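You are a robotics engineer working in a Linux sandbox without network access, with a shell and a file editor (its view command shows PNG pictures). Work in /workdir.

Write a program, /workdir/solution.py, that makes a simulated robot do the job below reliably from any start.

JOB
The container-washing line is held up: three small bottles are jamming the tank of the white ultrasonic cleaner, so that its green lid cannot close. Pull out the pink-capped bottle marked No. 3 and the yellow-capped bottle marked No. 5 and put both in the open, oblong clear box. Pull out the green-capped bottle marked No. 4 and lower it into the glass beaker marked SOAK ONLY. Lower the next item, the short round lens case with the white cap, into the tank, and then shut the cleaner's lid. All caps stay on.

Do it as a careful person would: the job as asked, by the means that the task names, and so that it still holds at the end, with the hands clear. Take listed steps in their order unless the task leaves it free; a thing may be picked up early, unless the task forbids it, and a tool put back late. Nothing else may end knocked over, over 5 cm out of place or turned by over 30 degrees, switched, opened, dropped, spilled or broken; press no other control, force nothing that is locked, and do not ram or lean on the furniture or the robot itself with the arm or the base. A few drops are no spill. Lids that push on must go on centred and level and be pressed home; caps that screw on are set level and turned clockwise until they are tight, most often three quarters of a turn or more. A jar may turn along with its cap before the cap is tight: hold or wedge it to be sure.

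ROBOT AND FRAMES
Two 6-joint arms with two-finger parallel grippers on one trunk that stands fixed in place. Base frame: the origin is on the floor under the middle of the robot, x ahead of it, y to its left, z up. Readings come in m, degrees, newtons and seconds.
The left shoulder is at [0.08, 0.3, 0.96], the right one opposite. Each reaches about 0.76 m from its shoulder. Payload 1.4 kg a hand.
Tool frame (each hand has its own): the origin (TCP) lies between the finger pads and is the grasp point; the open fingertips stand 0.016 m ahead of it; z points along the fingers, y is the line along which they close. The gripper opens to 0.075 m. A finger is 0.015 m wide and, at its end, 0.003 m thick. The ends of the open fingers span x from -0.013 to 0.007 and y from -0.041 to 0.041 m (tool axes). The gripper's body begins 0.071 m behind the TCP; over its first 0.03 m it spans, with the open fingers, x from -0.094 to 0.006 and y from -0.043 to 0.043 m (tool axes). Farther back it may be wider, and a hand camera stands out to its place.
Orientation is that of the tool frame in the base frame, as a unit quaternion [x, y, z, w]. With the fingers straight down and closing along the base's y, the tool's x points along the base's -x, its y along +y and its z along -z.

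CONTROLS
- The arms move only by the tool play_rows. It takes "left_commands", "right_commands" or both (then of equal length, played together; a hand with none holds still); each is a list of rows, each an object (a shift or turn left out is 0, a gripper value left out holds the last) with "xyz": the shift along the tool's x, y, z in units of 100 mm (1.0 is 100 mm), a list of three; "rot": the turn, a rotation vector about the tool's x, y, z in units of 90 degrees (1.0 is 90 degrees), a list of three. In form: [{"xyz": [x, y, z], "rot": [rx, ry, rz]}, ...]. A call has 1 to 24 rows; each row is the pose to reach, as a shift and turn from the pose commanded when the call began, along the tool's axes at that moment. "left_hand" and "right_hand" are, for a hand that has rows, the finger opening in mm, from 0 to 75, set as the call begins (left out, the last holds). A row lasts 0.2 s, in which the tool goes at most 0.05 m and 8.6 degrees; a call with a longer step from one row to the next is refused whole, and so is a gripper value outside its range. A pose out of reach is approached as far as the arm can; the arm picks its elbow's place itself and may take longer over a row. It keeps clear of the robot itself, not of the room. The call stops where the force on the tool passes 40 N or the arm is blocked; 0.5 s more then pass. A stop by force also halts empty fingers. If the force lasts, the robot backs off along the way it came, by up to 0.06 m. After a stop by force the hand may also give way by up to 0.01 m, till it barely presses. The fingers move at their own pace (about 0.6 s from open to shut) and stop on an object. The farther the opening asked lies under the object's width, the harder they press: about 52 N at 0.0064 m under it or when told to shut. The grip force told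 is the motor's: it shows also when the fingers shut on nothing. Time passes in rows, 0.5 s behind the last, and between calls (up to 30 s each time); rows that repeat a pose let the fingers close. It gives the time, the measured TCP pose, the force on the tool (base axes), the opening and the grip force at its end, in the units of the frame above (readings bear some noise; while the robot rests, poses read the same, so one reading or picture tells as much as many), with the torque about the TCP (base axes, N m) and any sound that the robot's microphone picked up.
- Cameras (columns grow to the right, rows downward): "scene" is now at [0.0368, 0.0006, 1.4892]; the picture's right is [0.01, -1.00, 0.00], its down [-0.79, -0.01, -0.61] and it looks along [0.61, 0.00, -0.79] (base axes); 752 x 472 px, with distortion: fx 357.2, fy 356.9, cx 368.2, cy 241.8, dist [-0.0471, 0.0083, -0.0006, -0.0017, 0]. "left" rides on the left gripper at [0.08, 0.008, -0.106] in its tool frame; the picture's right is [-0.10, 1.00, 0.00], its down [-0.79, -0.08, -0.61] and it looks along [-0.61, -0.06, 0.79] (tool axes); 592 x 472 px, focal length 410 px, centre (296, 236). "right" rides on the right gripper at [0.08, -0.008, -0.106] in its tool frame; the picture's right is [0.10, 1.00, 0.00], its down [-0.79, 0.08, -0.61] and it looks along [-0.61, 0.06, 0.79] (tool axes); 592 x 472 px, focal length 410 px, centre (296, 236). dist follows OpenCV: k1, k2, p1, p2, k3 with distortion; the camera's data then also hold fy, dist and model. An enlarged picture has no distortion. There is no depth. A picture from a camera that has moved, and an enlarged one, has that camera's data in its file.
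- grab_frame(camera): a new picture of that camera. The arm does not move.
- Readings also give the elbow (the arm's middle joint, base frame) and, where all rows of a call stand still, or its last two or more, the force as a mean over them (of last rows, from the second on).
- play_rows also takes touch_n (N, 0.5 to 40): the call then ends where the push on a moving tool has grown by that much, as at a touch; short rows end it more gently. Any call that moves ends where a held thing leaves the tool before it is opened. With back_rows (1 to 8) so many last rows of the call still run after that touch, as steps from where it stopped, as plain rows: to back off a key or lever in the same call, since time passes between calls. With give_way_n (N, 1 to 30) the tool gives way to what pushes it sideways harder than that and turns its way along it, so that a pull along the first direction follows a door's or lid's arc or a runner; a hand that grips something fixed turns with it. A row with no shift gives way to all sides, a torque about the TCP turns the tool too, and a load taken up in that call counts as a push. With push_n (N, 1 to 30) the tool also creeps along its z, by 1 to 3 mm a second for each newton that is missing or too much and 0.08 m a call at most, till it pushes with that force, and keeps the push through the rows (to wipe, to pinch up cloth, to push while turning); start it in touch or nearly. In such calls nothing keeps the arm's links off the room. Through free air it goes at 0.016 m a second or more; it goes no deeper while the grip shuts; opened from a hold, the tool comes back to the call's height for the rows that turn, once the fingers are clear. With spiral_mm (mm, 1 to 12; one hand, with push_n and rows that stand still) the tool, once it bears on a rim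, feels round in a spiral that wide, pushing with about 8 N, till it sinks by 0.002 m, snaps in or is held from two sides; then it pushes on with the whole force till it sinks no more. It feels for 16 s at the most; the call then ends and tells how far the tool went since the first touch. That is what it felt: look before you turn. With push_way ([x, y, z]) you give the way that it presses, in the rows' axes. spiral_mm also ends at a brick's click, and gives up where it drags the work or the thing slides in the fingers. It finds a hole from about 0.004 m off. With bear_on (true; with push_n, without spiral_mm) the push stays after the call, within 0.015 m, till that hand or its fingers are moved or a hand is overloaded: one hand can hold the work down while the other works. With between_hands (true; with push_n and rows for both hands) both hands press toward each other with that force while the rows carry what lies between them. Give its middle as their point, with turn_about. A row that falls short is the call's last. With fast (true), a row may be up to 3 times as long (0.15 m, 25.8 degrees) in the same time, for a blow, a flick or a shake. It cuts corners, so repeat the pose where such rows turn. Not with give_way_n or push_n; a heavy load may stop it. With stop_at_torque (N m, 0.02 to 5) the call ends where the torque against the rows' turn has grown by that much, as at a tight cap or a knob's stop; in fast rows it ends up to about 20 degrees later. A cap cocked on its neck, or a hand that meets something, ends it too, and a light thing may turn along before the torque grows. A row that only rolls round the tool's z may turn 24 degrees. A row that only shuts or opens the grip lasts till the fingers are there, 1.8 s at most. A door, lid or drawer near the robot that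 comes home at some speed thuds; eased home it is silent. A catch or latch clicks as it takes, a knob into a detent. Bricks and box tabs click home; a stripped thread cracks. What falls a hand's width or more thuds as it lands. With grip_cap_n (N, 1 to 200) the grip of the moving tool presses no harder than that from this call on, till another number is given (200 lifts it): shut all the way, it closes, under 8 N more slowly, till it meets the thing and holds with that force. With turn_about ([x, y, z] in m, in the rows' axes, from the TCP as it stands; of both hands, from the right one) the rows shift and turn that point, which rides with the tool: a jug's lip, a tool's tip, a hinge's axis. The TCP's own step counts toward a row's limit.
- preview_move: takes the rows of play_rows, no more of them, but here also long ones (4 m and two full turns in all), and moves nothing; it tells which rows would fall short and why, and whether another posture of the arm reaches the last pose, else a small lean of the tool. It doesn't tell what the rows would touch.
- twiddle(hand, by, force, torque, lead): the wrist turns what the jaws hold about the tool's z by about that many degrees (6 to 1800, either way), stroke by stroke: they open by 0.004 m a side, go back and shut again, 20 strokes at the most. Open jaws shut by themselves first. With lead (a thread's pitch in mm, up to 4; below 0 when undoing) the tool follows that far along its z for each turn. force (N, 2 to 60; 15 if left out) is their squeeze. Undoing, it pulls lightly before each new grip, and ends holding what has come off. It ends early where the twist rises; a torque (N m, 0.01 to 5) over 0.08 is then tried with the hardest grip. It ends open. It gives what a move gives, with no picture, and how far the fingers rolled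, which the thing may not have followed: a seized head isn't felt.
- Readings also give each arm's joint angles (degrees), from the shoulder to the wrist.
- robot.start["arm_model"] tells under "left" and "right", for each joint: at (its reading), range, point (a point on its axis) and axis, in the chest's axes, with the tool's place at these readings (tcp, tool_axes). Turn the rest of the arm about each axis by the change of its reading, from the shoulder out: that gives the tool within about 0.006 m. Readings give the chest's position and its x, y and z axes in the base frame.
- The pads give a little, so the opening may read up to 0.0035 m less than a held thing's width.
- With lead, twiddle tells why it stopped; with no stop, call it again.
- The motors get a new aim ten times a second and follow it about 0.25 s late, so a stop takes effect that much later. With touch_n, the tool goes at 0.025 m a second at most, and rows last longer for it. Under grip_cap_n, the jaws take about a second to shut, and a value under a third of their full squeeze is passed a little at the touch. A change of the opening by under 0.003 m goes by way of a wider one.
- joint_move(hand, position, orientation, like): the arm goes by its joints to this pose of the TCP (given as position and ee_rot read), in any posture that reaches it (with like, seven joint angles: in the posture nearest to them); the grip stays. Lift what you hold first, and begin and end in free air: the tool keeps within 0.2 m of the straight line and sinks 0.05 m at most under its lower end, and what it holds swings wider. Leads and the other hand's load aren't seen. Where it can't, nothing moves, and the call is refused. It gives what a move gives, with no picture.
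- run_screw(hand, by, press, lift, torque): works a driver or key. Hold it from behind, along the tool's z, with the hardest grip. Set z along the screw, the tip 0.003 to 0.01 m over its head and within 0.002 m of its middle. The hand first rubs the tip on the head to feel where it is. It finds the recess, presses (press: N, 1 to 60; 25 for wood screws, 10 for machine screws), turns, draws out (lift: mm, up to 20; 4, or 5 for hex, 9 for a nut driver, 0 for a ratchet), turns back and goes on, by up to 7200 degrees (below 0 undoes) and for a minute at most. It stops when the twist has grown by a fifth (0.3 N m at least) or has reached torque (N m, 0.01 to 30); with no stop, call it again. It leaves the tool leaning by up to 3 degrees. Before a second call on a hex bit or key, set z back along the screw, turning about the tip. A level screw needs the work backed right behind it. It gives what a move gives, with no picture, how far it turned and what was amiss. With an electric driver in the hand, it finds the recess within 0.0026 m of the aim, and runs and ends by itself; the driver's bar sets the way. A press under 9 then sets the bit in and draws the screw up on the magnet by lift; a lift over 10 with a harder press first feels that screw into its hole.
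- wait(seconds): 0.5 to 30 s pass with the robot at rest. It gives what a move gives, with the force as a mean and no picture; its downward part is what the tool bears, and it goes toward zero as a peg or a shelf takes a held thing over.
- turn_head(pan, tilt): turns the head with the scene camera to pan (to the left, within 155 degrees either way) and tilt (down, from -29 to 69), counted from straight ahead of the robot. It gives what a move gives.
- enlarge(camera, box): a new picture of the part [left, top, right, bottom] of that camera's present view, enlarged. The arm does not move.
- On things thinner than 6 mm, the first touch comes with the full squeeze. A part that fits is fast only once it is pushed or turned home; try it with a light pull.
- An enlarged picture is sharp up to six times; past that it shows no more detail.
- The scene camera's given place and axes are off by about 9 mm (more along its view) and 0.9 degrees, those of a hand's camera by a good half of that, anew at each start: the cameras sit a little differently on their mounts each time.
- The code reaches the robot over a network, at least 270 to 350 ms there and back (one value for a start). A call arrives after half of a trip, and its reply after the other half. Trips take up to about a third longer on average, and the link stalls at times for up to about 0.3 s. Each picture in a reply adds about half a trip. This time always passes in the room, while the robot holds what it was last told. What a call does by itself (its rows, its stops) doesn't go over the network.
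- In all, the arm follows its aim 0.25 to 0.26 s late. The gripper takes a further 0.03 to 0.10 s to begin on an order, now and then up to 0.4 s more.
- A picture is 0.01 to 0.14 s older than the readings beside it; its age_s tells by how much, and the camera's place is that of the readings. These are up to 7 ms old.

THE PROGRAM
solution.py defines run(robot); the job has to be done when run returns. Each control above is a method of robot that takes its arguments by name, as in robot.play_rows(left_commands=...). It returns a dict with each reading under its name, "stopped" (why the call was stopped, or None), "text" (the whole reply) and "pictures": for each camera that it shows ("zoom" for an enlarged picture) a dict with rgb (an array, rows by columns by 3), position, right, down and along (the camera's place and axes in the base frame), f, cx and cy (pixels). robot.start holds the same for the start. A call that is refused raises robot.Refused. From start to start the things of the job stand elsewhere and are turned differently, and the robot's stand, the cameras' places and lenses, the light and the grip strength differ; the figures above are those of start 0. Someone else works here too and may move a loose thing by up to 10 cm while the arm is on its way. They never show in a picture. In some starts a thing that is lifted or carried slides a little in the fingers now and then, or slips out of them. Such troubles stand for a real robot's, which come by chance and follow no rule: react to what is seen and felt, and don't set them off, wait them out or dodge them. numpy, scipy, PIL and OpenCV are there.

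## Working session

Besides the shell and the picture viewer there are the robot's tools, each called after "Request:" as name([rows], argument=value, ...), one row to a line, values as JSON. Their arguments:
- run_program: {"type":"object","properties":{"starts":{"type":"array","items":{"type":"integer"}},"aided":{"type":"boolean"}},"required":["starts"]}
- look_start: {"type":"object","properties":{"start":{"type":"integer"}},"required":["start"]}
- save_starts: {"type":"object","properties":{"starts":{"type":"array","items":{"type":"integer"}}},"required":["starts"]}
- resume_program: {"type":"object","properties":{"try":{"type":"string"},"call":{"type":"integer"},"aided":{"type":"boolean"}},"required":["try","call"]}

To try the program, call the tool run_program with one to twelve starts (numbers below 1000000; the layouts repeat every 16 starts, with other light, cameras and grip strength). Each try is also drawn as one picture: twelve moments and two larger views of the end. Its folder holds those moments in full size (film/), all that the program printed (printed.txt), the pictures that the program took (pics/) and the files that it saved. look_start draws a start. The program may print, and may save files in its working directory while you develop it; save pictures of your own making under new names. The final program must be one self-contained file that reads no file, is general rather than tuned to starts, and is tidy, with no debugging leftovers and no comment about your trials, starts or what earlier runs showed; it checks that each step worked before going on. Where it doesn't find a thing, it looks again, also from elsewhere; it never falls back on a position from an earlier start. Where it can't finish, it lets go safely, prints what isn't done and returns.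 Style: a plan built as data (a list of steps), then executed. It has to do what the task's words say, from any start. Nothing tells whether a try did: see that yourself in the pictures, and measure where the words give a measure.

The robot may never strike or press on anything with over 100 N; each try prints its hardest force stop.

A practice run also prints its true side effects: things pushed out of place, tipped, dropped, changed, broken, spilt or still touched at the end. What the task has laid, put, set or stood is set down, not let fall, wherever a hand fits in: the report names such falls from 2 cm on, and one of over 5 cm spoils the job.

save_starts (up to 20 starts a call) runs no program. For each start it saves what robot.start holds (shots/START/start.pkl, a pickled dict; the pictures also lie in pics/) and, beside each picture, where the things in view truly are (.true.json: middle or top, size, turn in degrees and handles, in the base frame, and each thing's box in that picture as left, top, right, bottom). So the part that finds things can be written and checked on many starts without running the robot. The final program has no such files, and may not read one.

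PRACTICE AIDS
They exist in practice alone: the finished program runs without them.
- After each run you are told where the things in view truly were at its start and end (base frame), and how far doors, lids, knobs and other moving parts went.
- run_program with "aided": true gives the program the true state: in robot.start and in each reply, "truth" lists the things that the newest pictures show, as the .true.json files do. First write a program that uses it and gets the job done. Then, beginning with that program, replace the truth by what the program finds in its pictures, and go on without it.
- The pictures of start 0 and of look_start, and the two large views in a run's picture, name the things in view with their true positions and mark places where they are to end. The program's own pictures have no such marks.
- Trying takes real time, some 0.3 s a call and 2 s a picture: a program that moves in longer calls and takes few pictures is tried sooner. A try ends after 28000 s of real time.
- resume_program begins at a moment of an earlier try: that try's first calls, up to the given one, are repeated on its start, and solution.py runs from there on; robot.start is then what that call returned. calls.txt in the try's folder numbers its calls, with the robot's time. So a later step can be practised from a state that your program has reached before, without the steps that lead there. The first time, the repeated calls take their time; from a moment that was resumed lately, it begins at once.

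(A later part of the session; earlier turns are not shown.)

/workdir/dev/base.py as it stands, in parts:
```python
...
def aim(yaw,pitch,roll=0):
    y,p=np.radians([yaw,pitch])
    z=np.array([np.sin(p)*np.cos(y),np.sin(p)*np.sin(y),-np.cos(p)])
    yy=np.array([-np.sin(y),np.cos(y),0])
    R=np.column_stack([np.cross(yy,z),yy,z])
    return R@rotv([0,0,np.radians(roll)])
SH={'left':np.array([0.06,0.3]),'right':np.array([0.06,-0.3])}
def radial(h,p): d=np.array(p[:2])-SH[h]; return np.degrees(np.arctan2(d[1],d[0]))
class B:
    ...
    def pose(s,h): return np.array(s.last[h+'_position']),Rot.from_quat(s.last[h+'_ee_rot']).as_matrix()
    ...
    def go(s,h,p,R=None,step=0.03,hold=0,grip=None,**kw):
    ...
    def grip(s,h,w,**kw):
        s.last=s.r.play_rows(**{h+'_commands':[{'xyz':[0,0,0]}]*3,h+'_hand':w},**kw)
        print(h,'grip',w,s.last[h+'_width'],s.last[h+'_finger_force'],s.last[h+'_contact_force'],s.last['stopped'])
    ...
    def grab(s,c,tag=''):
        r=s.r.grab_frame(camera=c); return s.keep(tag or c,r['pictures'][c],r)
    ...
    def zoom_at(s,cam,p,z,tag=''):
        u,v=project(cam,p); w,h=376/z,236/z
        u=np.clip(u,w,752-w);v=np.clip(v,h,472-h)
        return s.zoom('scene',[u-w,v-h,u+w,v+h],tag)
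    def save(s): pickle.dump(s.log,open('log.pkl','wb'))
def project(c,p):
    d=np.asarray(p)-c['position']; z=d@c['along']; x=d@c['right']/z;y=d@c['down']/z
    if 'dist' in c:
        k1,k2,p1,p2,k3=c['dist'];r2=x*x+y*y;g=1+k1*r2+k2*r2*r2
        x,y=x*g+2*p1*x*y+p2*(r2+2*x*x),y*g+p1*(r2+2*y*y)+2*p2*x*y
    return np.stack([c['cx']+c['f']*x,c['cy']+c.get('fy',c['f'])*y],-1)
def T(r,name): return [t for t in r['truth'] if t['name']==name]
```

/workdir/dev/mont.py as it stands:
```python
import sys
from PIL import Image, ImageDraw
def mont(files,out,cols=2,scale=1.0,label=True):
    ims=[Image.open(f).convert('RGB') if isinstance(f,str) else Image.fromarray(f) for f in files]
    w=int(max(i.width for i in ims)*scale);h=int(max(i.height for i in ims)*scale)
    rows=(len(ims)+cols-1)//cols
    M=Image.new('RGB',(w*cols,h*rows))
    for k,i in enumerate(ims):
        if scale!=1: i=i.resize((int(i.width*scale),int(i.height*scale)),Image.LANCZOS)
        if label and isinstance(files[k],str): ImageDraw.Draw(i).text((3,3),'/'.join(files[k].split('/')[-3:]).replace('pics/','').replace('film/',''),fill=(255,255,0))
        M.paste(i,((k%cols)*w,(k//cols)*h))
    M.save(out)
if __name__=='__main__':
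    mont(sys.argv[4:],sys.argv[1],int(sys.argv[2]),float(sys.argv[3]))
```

View /tmp/m.png

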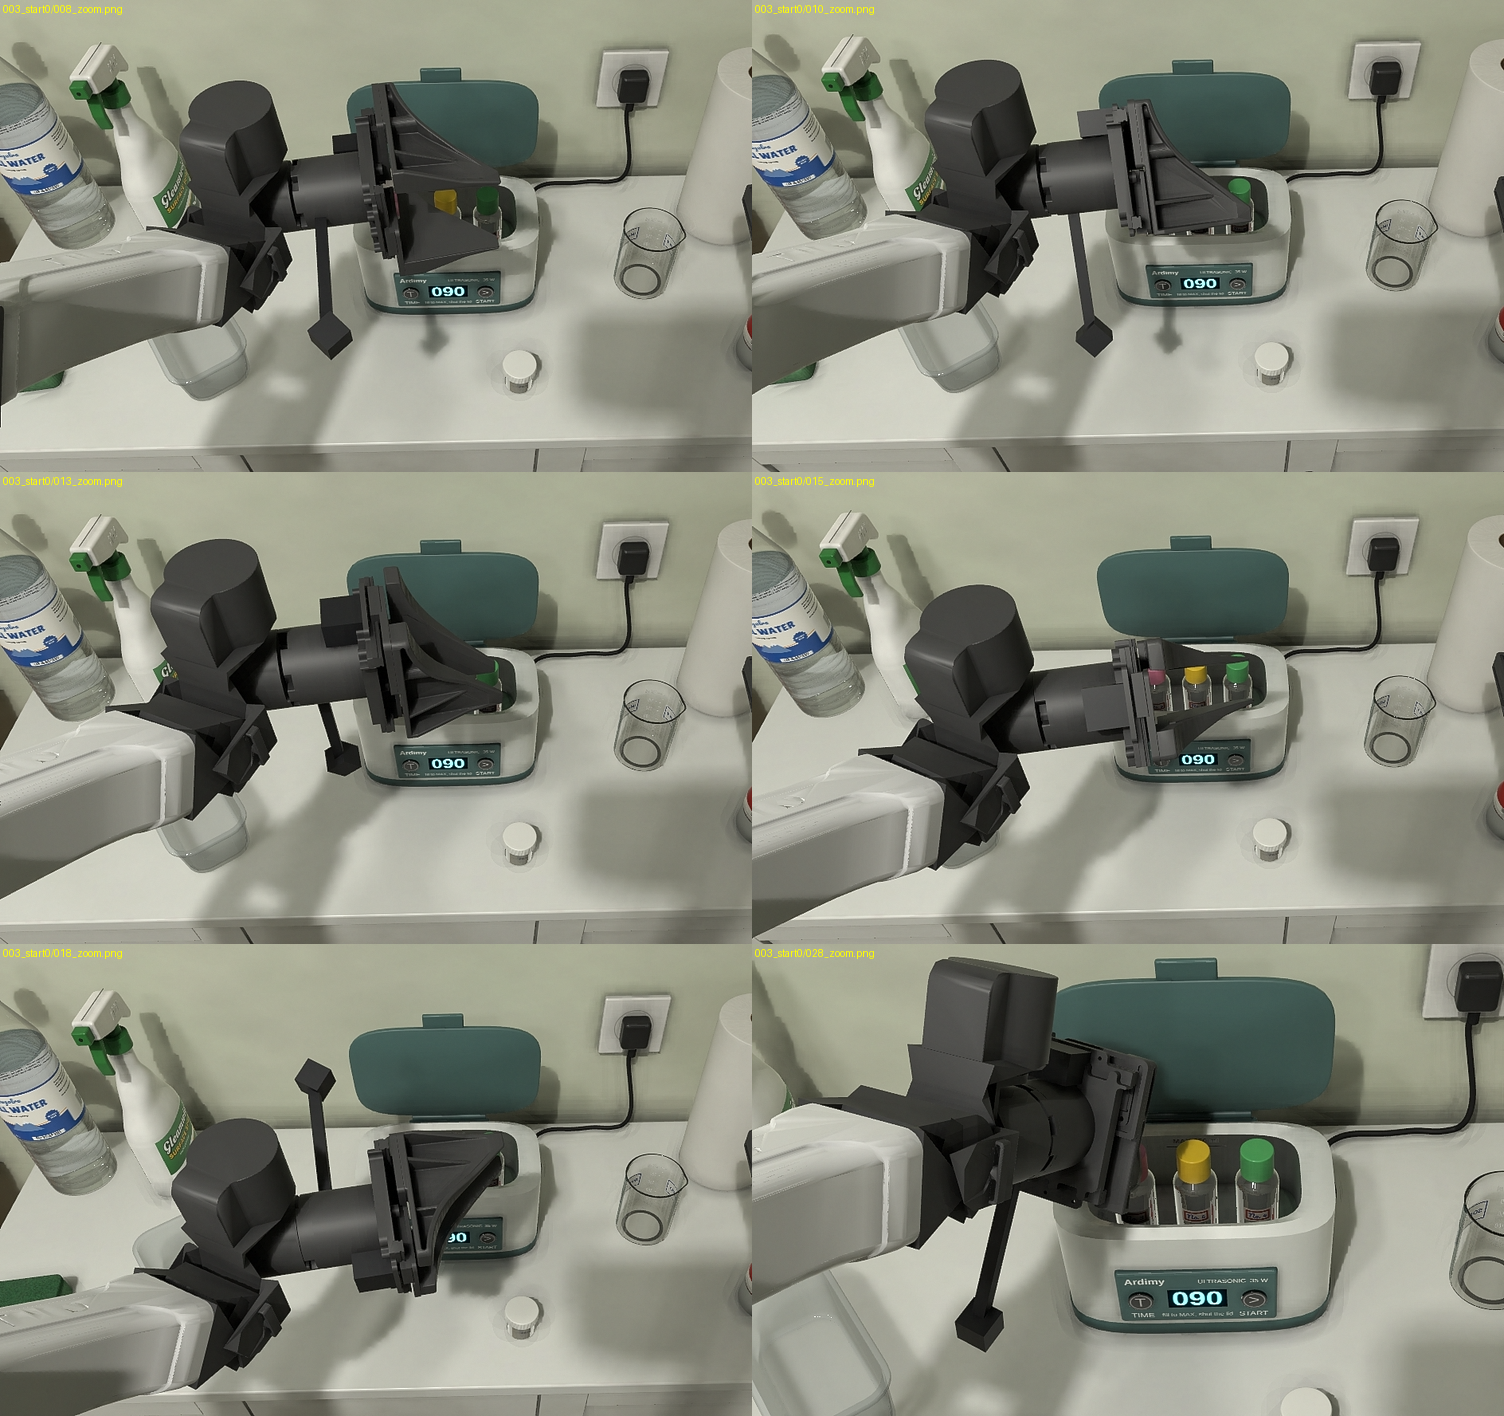

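View /tmp/m2.png

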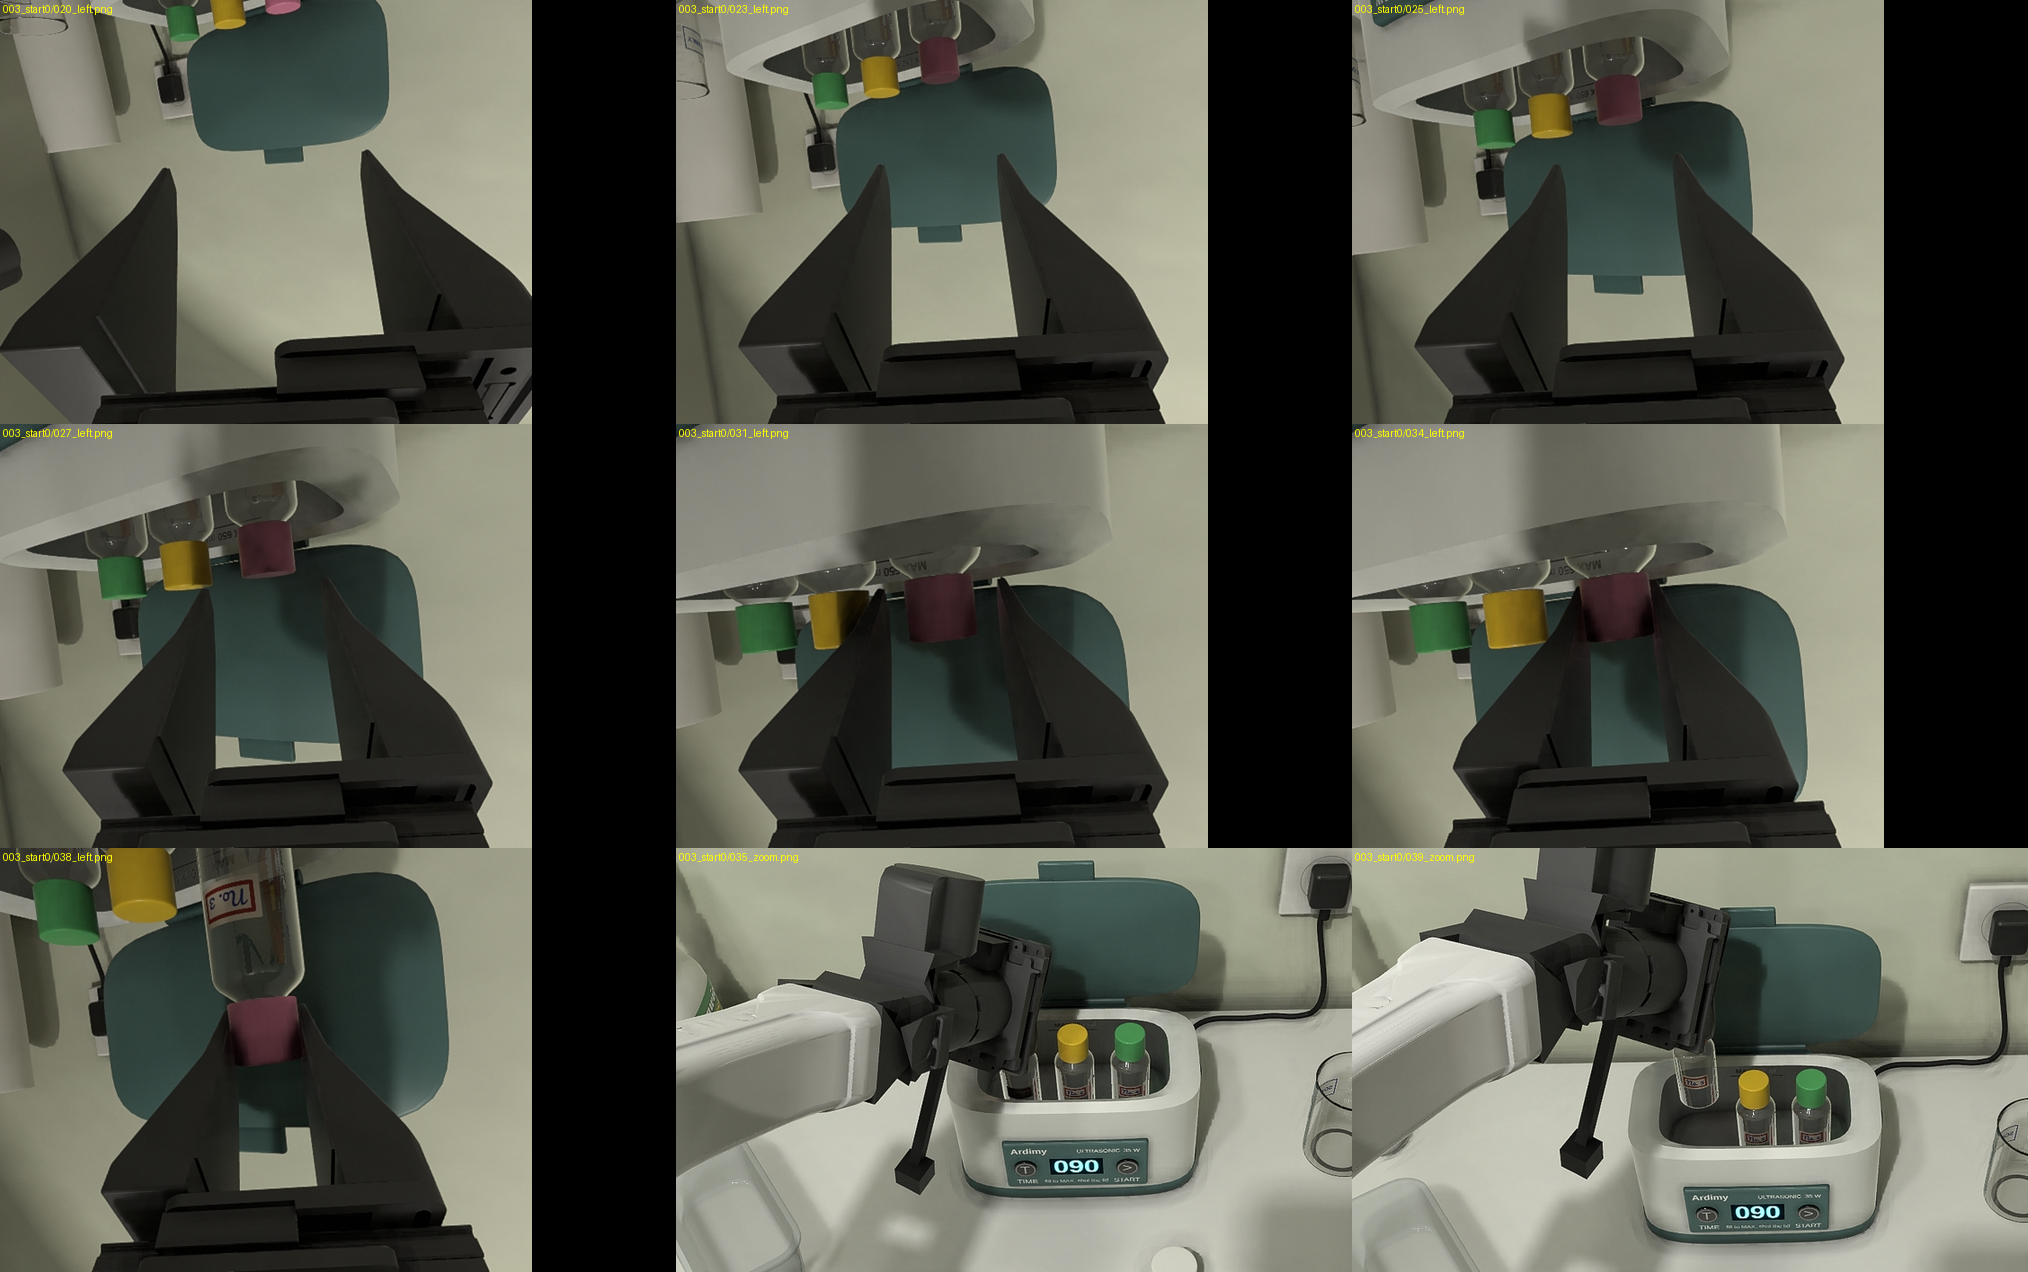

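```bash
cd /workdir; cat > /tmp/a.py <<'E'
import sys; sys.path.insert(0,'dev')
from base import *
from mont import mont
L=pickle.load(open('runs/003_start0/log.pkl','rb'))
ims=[]
for e in L:
    if e['tag'] not in('left',): continue
    c=e['pic']; im=c['rgb'].copy()
    a=np.linspace(0,2*np.pi,40)
    for y in (0.088,0.04,-0.008):
        for z in (0.924,0.9465):
            P=np.c_[0.6+0.013*np.cos(a),y+0.013*np.sin(a),z+0*a]
            cv2.polylines(im,[np.int32(project(c,P)*16)],True,(255,0,0),1,cv2.LINE_AA,4)
    p=np.array(e['state']['left_position']);R=Rot.from_quat(e['state']['left_ee_rot']).as_matrix();w=e['state']['left_width']/2
    for s in (-1,1):
        for x in (-0.008,0.007):
            u=project(c,p+R@[x,s*w,0.016]); cv2.circle(im,tuple(np.int32(u)),2,(0,255,255),-1)
    cv2.circle(im,tuple(np.int32(project(c,p))),2,(0,255,0),-1)
    cv2.circle(im,tuple(np.int32(project(c,[0.665,0.04,1.062]))),2,(0,255,0),-1)
    print(R.T@(c['position']-p),R.T@c['right'],R.T@c['along'])
    ims.append(im)
mont(ims[1:],'/tmp/m.png',3)
E
python3 /tmp/a.py
```

```text
[ 0.07983686  0.00741059 -0.1069346 ] [-0.09616946  0.99537616 -0.00267209] [-0.61207899 -0.057036    0.78870557]
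[ 0.080252    0.0076569  -0.10606757] [-0.09716349  0.99517608  0.00155413] [-0.61014627 -0.06085991  0.789955  ]
[ 0.0802666   0.00731369 -0.10661329] [-9.74002898e-02  9.95178930e-01  4.11234576e-05] [-0.61020052 -0.05984161  0.78995516]
[ 0.07987139  0.00715281 -0.10704938] [-0.09619319  0.99533158 -0.00103918] [-0.61151048 -0.05823406  0.789056  ]
[ 0.0796846   0.00732452 -0.10682755] [-9.74675656e-02  9.95297429e-01 -2.85116575e-04] [-0.61075875 -0.05965377  0.78960845]
[ 0.08027275  0.00744115 -0.1064765 ] [-0.09700199  0.99533708  0.00106509] [-0.61196443 -0.06049293  0.78863558]
[ 0.08034452  0.00704126 -0.10686271] [-9.61233146e-02  9.95386617e-01  2.79493672e-05] [-0.61162117 -0.05915646  0.78883471]
```

View /tmp/m.png

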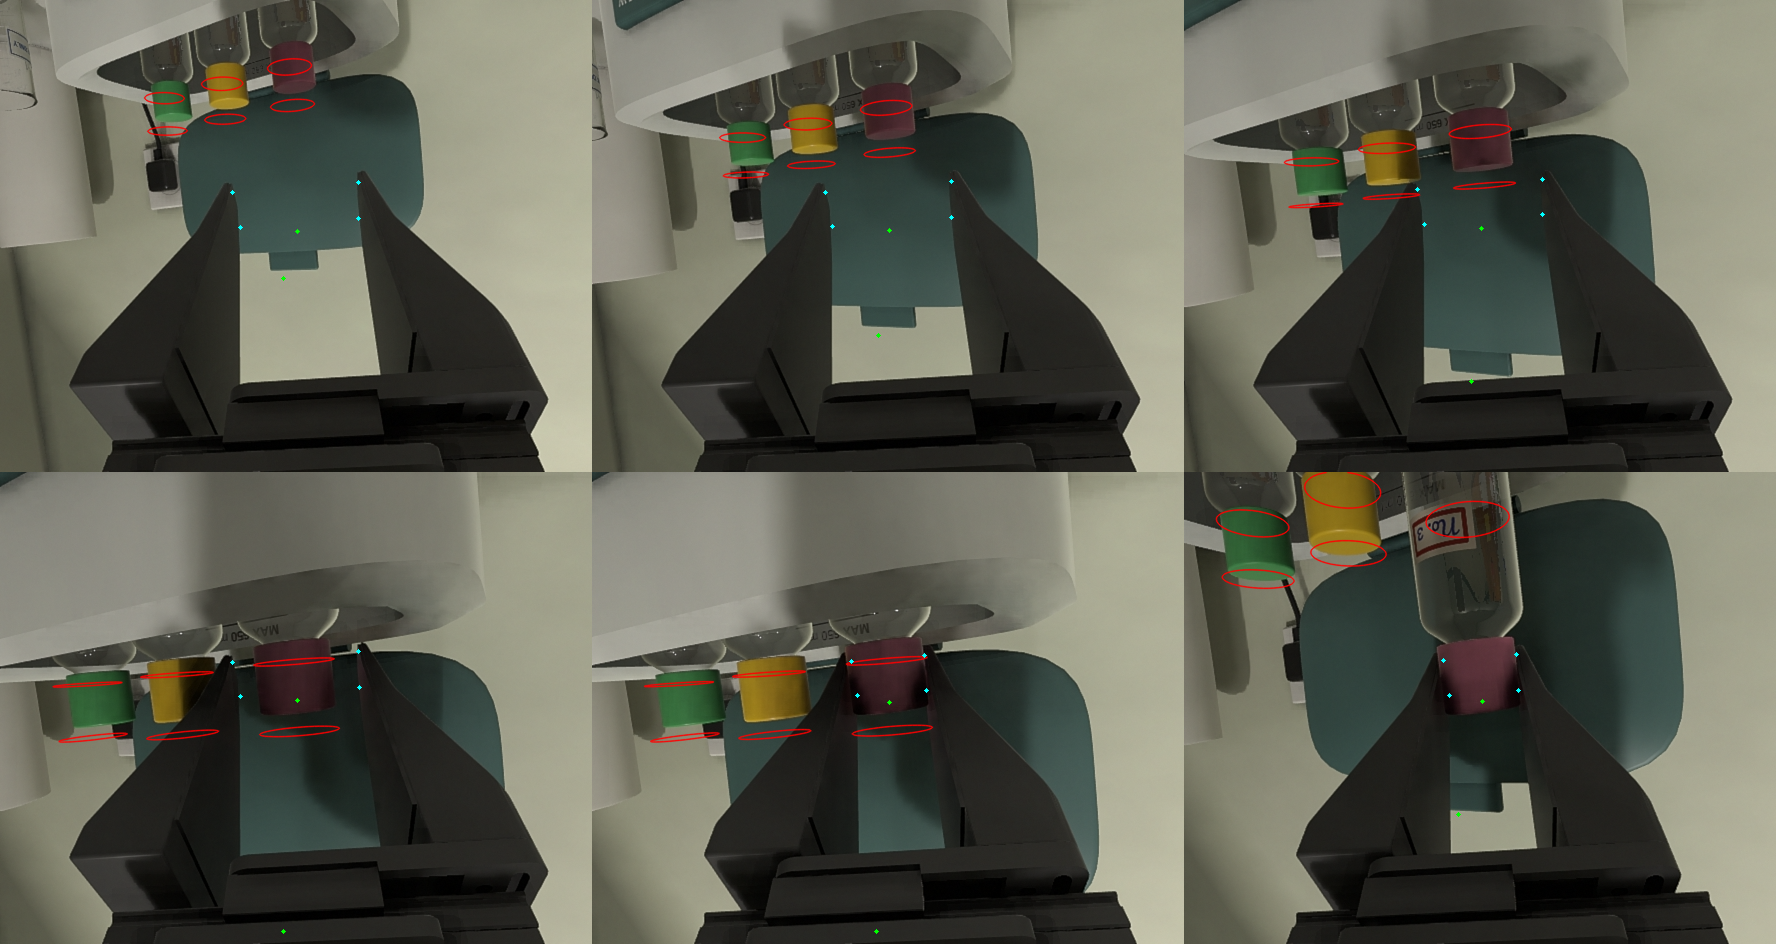

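```bash
cd /workdir; cat > /tmp/a.py <<'E'
import sys; sys.path.insert(0,'dev')
from base import *
from mont import mont
L=pickle.load(open('runs/003_start0/log.pkl','rb'))
ims=[]
for e in L:
    if e['tag'] not in('g1','g3','g4','g2'): continue
    c=dict(e['pic']); im=cv2.resize(c['rgb'],None,fx=2,fy=2,interpolation=cv2.INTER_CUBIC)
    im=np.uint8(255*(im/255.)**0.6)
    p=np.array(e['state']['left_position']);R=Rot.from_quat(e['state']['left_ee_rot']).as_matrix();w=e['state']['left_width']/2
    def line(a,b,col):
        u=project(c,np.array([p+R@a,p+R@b]))*2; cv2.polylines(im,[np.int32(u*16)],False,col,1,cv2.LINE_AA,4)
    if e['tag']!='g3':
      for x in np.arange(-0.1,0.121,0.02): line(np.array([x,0,-0.2]),np.array([x,0,0.02]),(255,0,0) if abs(x)<1e-6 else (0,160,255))
      for z in np.arange(-0.2,0.021,0.02): line(np.array([-0.1,0,z]),np.array([0.12,0,z]),(255,0,0) if abs(z)<1e-6 else (0,160,255))
    else:
      for x in np.arange(-0.06,0.061,0.02): line(np.array([0,x,-0.2]),np.array([0,x,0.02]),(255,0,0) if abs(x)<1e-6 else (0,160,255))
      for z in np.arange(-0.2,0.021,0.02): line(np.array([0,-0.06,z]),np.array([0,0.06,z]),(255,0,0) if abs(z)<1e-6 else (0,160,255))
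    ims.append(im[50:850,300:1200])
mont(ims,'/tmp/m.png',2)
E
python3 /tmp/a.py
```

```text
(no output)
```

View /tmp/m.png

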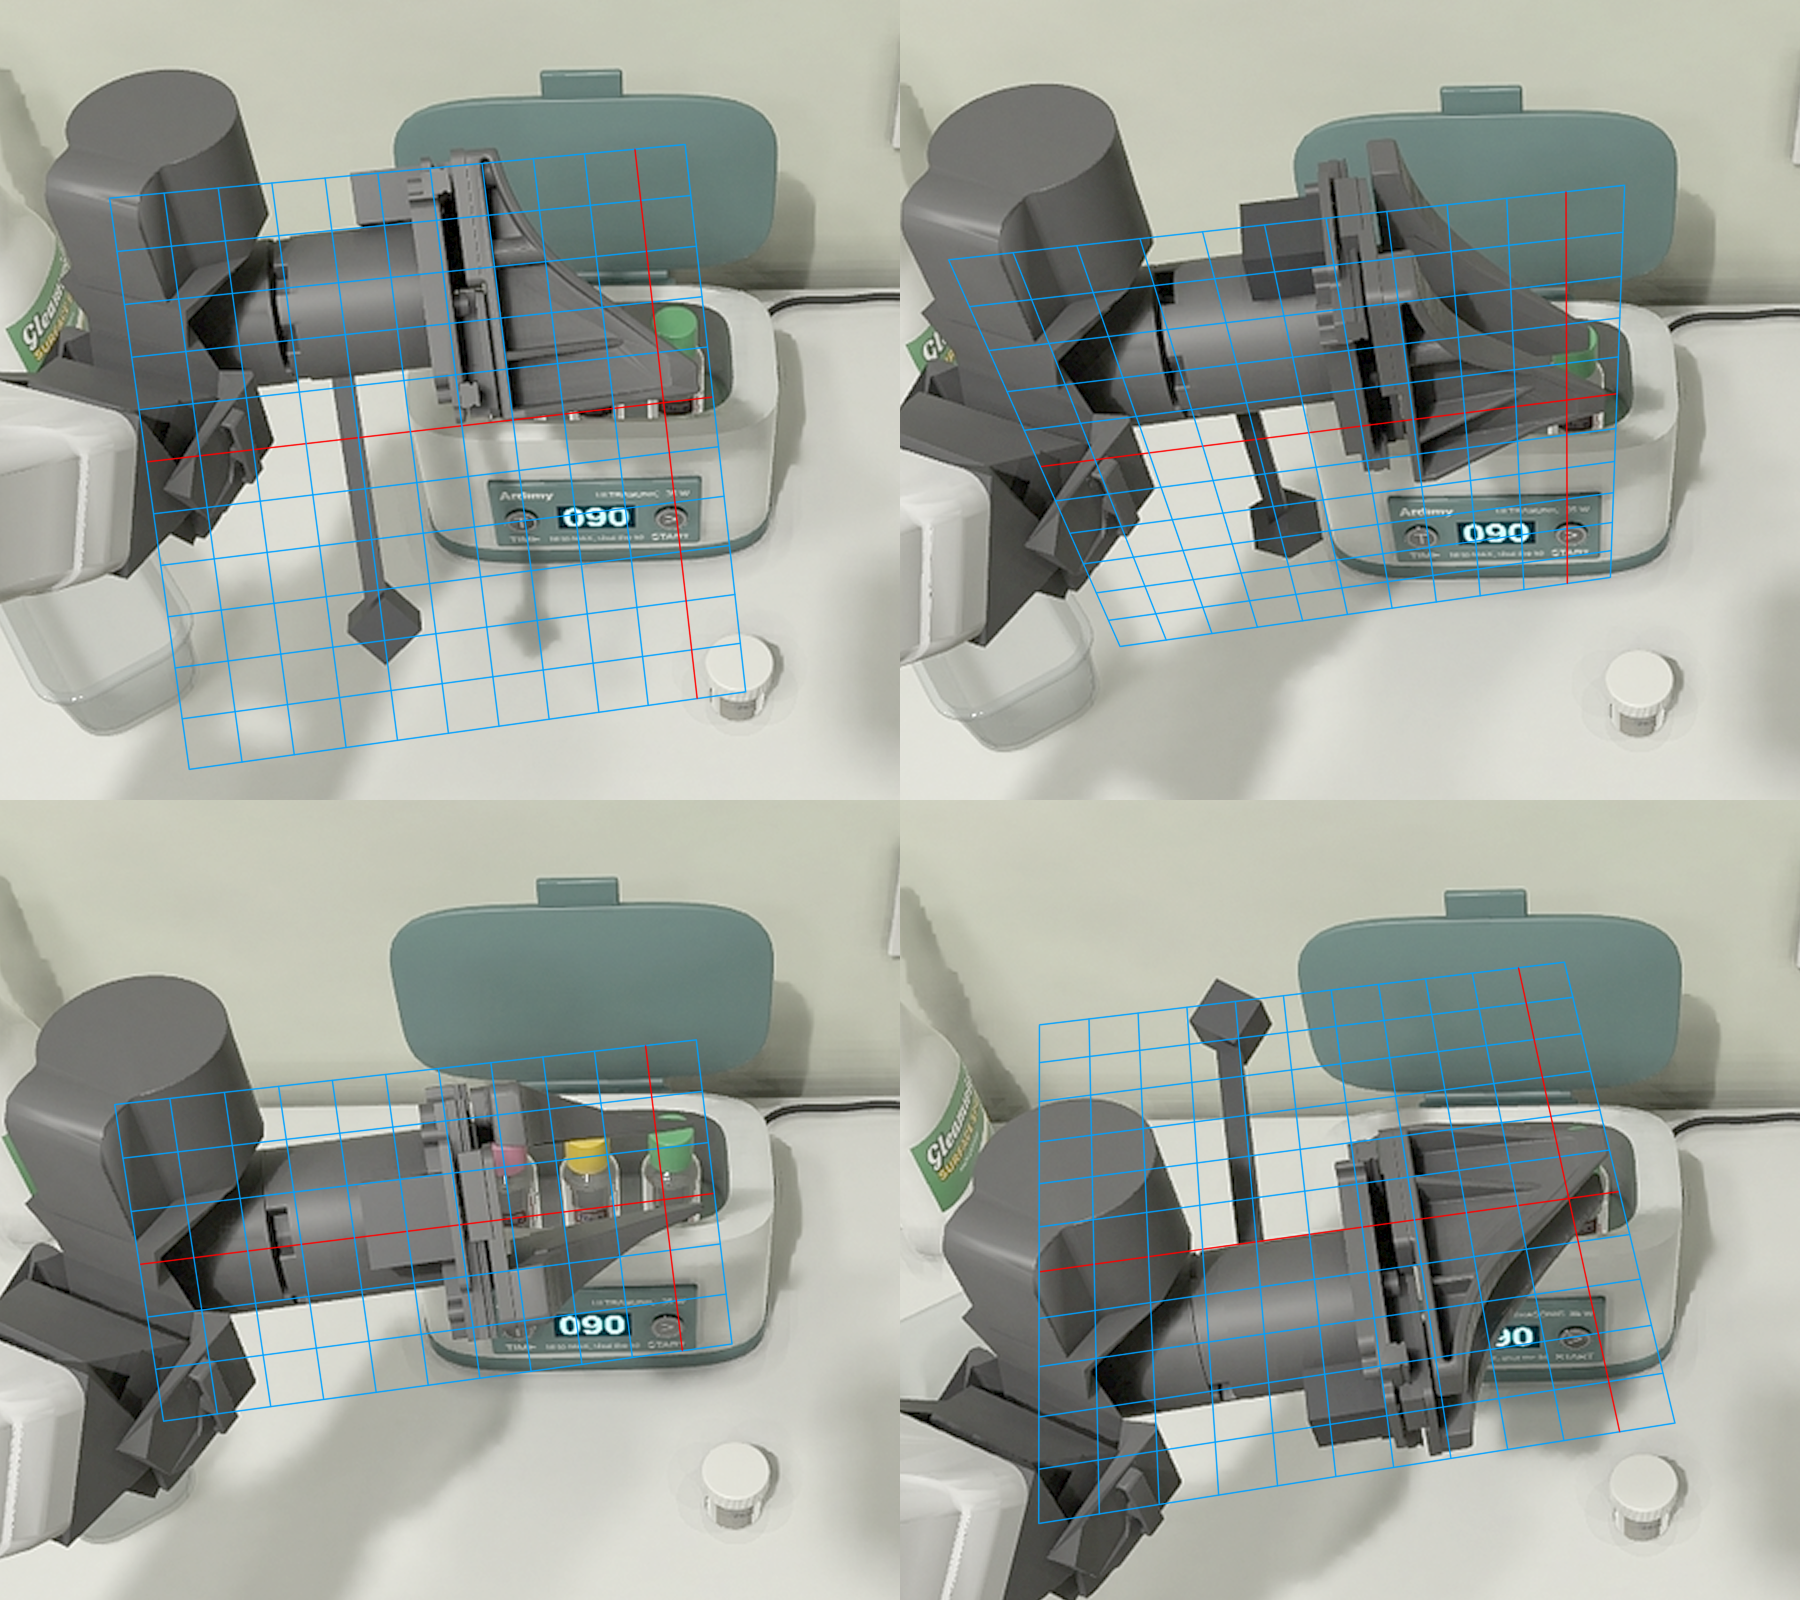

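```bash
cd /workdir; cat > dev/e2.py <<'E'
def pitch_for(r,z,m=0.0):
    for th in range(25,91):
        t=np.radians(th)
        hz=z-0.96+0.24*np.cos(t)+0.044*np.sin(t); hx=r-0.02-0.24*np.sin(t)+0.044*np.cos(t)
        if np.hypot(hx,hz)<0.507-m: return th
    return 90
def rad(h,p): return np.linalg.norm(np.array(p[:2])-SH[h])
def near(r,name,p):
    t=T(r,name)
    return min(t,key=lambda t:np.linalg.norm(np.array(t['centre'])-p)) if t else None
def run(robot):
    b=B(robot); s=robot.start
    park={'left':([0.27,0.42,1.0],aim(25,25)),'right':([0.27,-0.42,1.0],aim(-25,25))}
    for h in ('left','right'):
        p,R=b.pose(h); b.go(h,p+[0,0,0.1]); b.go(h,*park[h])
    b.last=robot.turn_head(pan=0,tilt=52); cam=b.grab('scene'); tr={'truth':b.log[-1]['truth']}
    c=np.array(T(tr,'ultrasonic cleaner')[0]['centre'])-[0.002,0,0]
    box=T(tr,'travel box')[0]; bk=T(tr,'soaking beaker')[0]; lc=T(tr,'lens case cap')[0]
    b.zoom_at(cam,c+[0.02,0,0.07],3,'cleaner');b.zoom_at(cam,box['centre'],3.5,'box');b.zoom_at(cam,bk['centre'],4,'beaker');b.zoom_at(cam,lc['centre'],4,'case')
    def truth(tag,h,name='travel bottle cap'):
        b.grab(h,tag); t={'truth':b.log[-1]['truth']}; p=b.pose(h)[0]
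        q=near(t,name,p); q2=near(t,'travel bottle',p)
        if q: print('   ',tag,'true-read',np.round((np.array(q['centre'])-p)*1000),'tilt',q.get('tilt'),q2 and q2['foot_top_z'])
        return t
    def pick(h,p,th,w,name):
        R=aim(radial(h,p),th); d=R[:,2]
        b.go(h,p-d*0.10+[0,0,0.03],R,grip=w); truth('pre1',h,name)
        b.go(h,p-d*0.05,R); truth('pre2',h,name)
        b.go(h,p,R,step=0.015); b.grip(h,0); truth('gripped',h,name)
    def pull(h,p,th):
        u=np.r_[p[:2]-SH[h],0]/rad(h,p); top=p-u*0.008+[0,0,0.085]
        b.go(h,top,aim(radial(h,p),max(th,pitch_for(rad(h,top),top[2],-0.004))),step=0.015); truth('lifted',h)
    def put(h,q,th,w,name='travel bottle cap',hi=1.0):
        R=aim(radial(h,q),th); u=np.r_[q[:2]-SH[h],0]/rad(h,q)
        v=np.r_[q[:2],hi]; b.go(h,v-u*0.04,aim(radial(h,q),max(th,pitch_for(rad(h,v-u*0.04),hi)))); truth('over',h,name)
        b.go(h,q+[0,0,0.09] if name=='travel bottle cap' else q+[0,0,0.07],R); truth('over2',h,name)
        b.go(h,q+[0,0,0.025],R,step=0.012); truth('low',h,name)
        b.go(h,q-[0,0,0.008],R,step=0.004,touch_n=4); truth('down',h,name)
        b.grip(h,w); truth('released',h,name)
        p=b.pose(h)[0]; b.go(h,p-R[:,2]*0.03+[0,0,0.03],R,step=0.012); b.go(h,p-R[:,2]*0.06+[0,0,0.09],R)
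    a=np.radians(box['yaw']); ax=np.array([np.cos(a),np.sin(a),0]); bc=np.array(box['centre'])
    if ax[:2]@(bc[:2]-SH['left'])<0: ax=-ax
    for dy,sp in ((0.048,0.03),(0,-0.03)):
        p=np.array([c[0],c[1]+dy,0.937]); q=bc+ax*sp; q[2]=0.803+0.075
        th=max(pitch_for(rad('left',p),0.95),pitch_for(rad('left',q),0.97))
        print('pitch',th); pick('left',p,th,44,'travel bottle cap'); pull('left',p,th); put('left',q,th,42)
    b.go('left',*park['left'])
    p=np.array([c[0],c[1]-0.048,0.938]); q=np.array(bk['centre']); q[2]=0.803+0.076
    th=max(pitch_for(rad('right',p),0.95),pitch_for(rad('right',q),0.97)); print('pitch',th)
    q[:2]+=(q[:2]-SH['right'])/rad('right',q)*0.005
    pick('right',p,th,44,'travel bottle cap'); pull('right',p,th); put('right',q,th,34)
    h='right' if c[1]<0.02 else 'left'
    if h=='left': b.go('right',*park['right'])
    q=np.array([c[0]+0.008,c[1],0.862+0.035]); p=np.array(lc['centre'])+[0,0,0.002]
    th=pitch_for(rad(h,q),0.93); print('pitch',th)
    b.go(h,p+[-0.06,0,0.15],aim(radial(h,p),th))
    pick(h,p,th,58,'lens case cap'); b.go(h,p+[0,0,0.15]); put(h,q,th,50,'lens case cap',0.98)
    # lid
    piv=np.array([c[0]+0.068,c[1],0.922])
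    def tab(ang,r=0.143):
        a=np.radians(ang); return piv+np.array([-np.cos(a),0,np.sin(a)])*r+np.array([np.sin(a),0,np.cos(a)])*0.002
    R=aim(0,88); t=tab(88)
    b.go(h,t-[0.12,0,0],R,grip=66); b.grab(h,'lid1')
    b.go(h,t-[0.05,0,0],R); b.grab(h,'lid2')
    b.go(h,t-[0.006,0,0],R,step=0.015); b.grab(h,'lid3')
    b.grip(h,0,grip_cap_n=15); b.grip(h,0); b.grab(h,'lid4')
    for ang in (75,60,45):
        th=88-(88-ang)*0.45; R=aim(0,th)
        b.go(h,tab(ang)-R[:,2]*0.006,R,step=0.012); b.grab('scene'); print(T({'truth':b.log[-1]['truth']},'ultrasonic cleaner lid'))
    b.grab(h,'lid5'); b.grip(h,66); robot.wait(seconds=2);b.grab('scene'); print(T({'truth':b.log[-1]['truth']},'ultrasonic cleaner lid'))
    b.save()
E
cat dev/base.py dev/e2.py > solution.py
```

```text
(no output)
```

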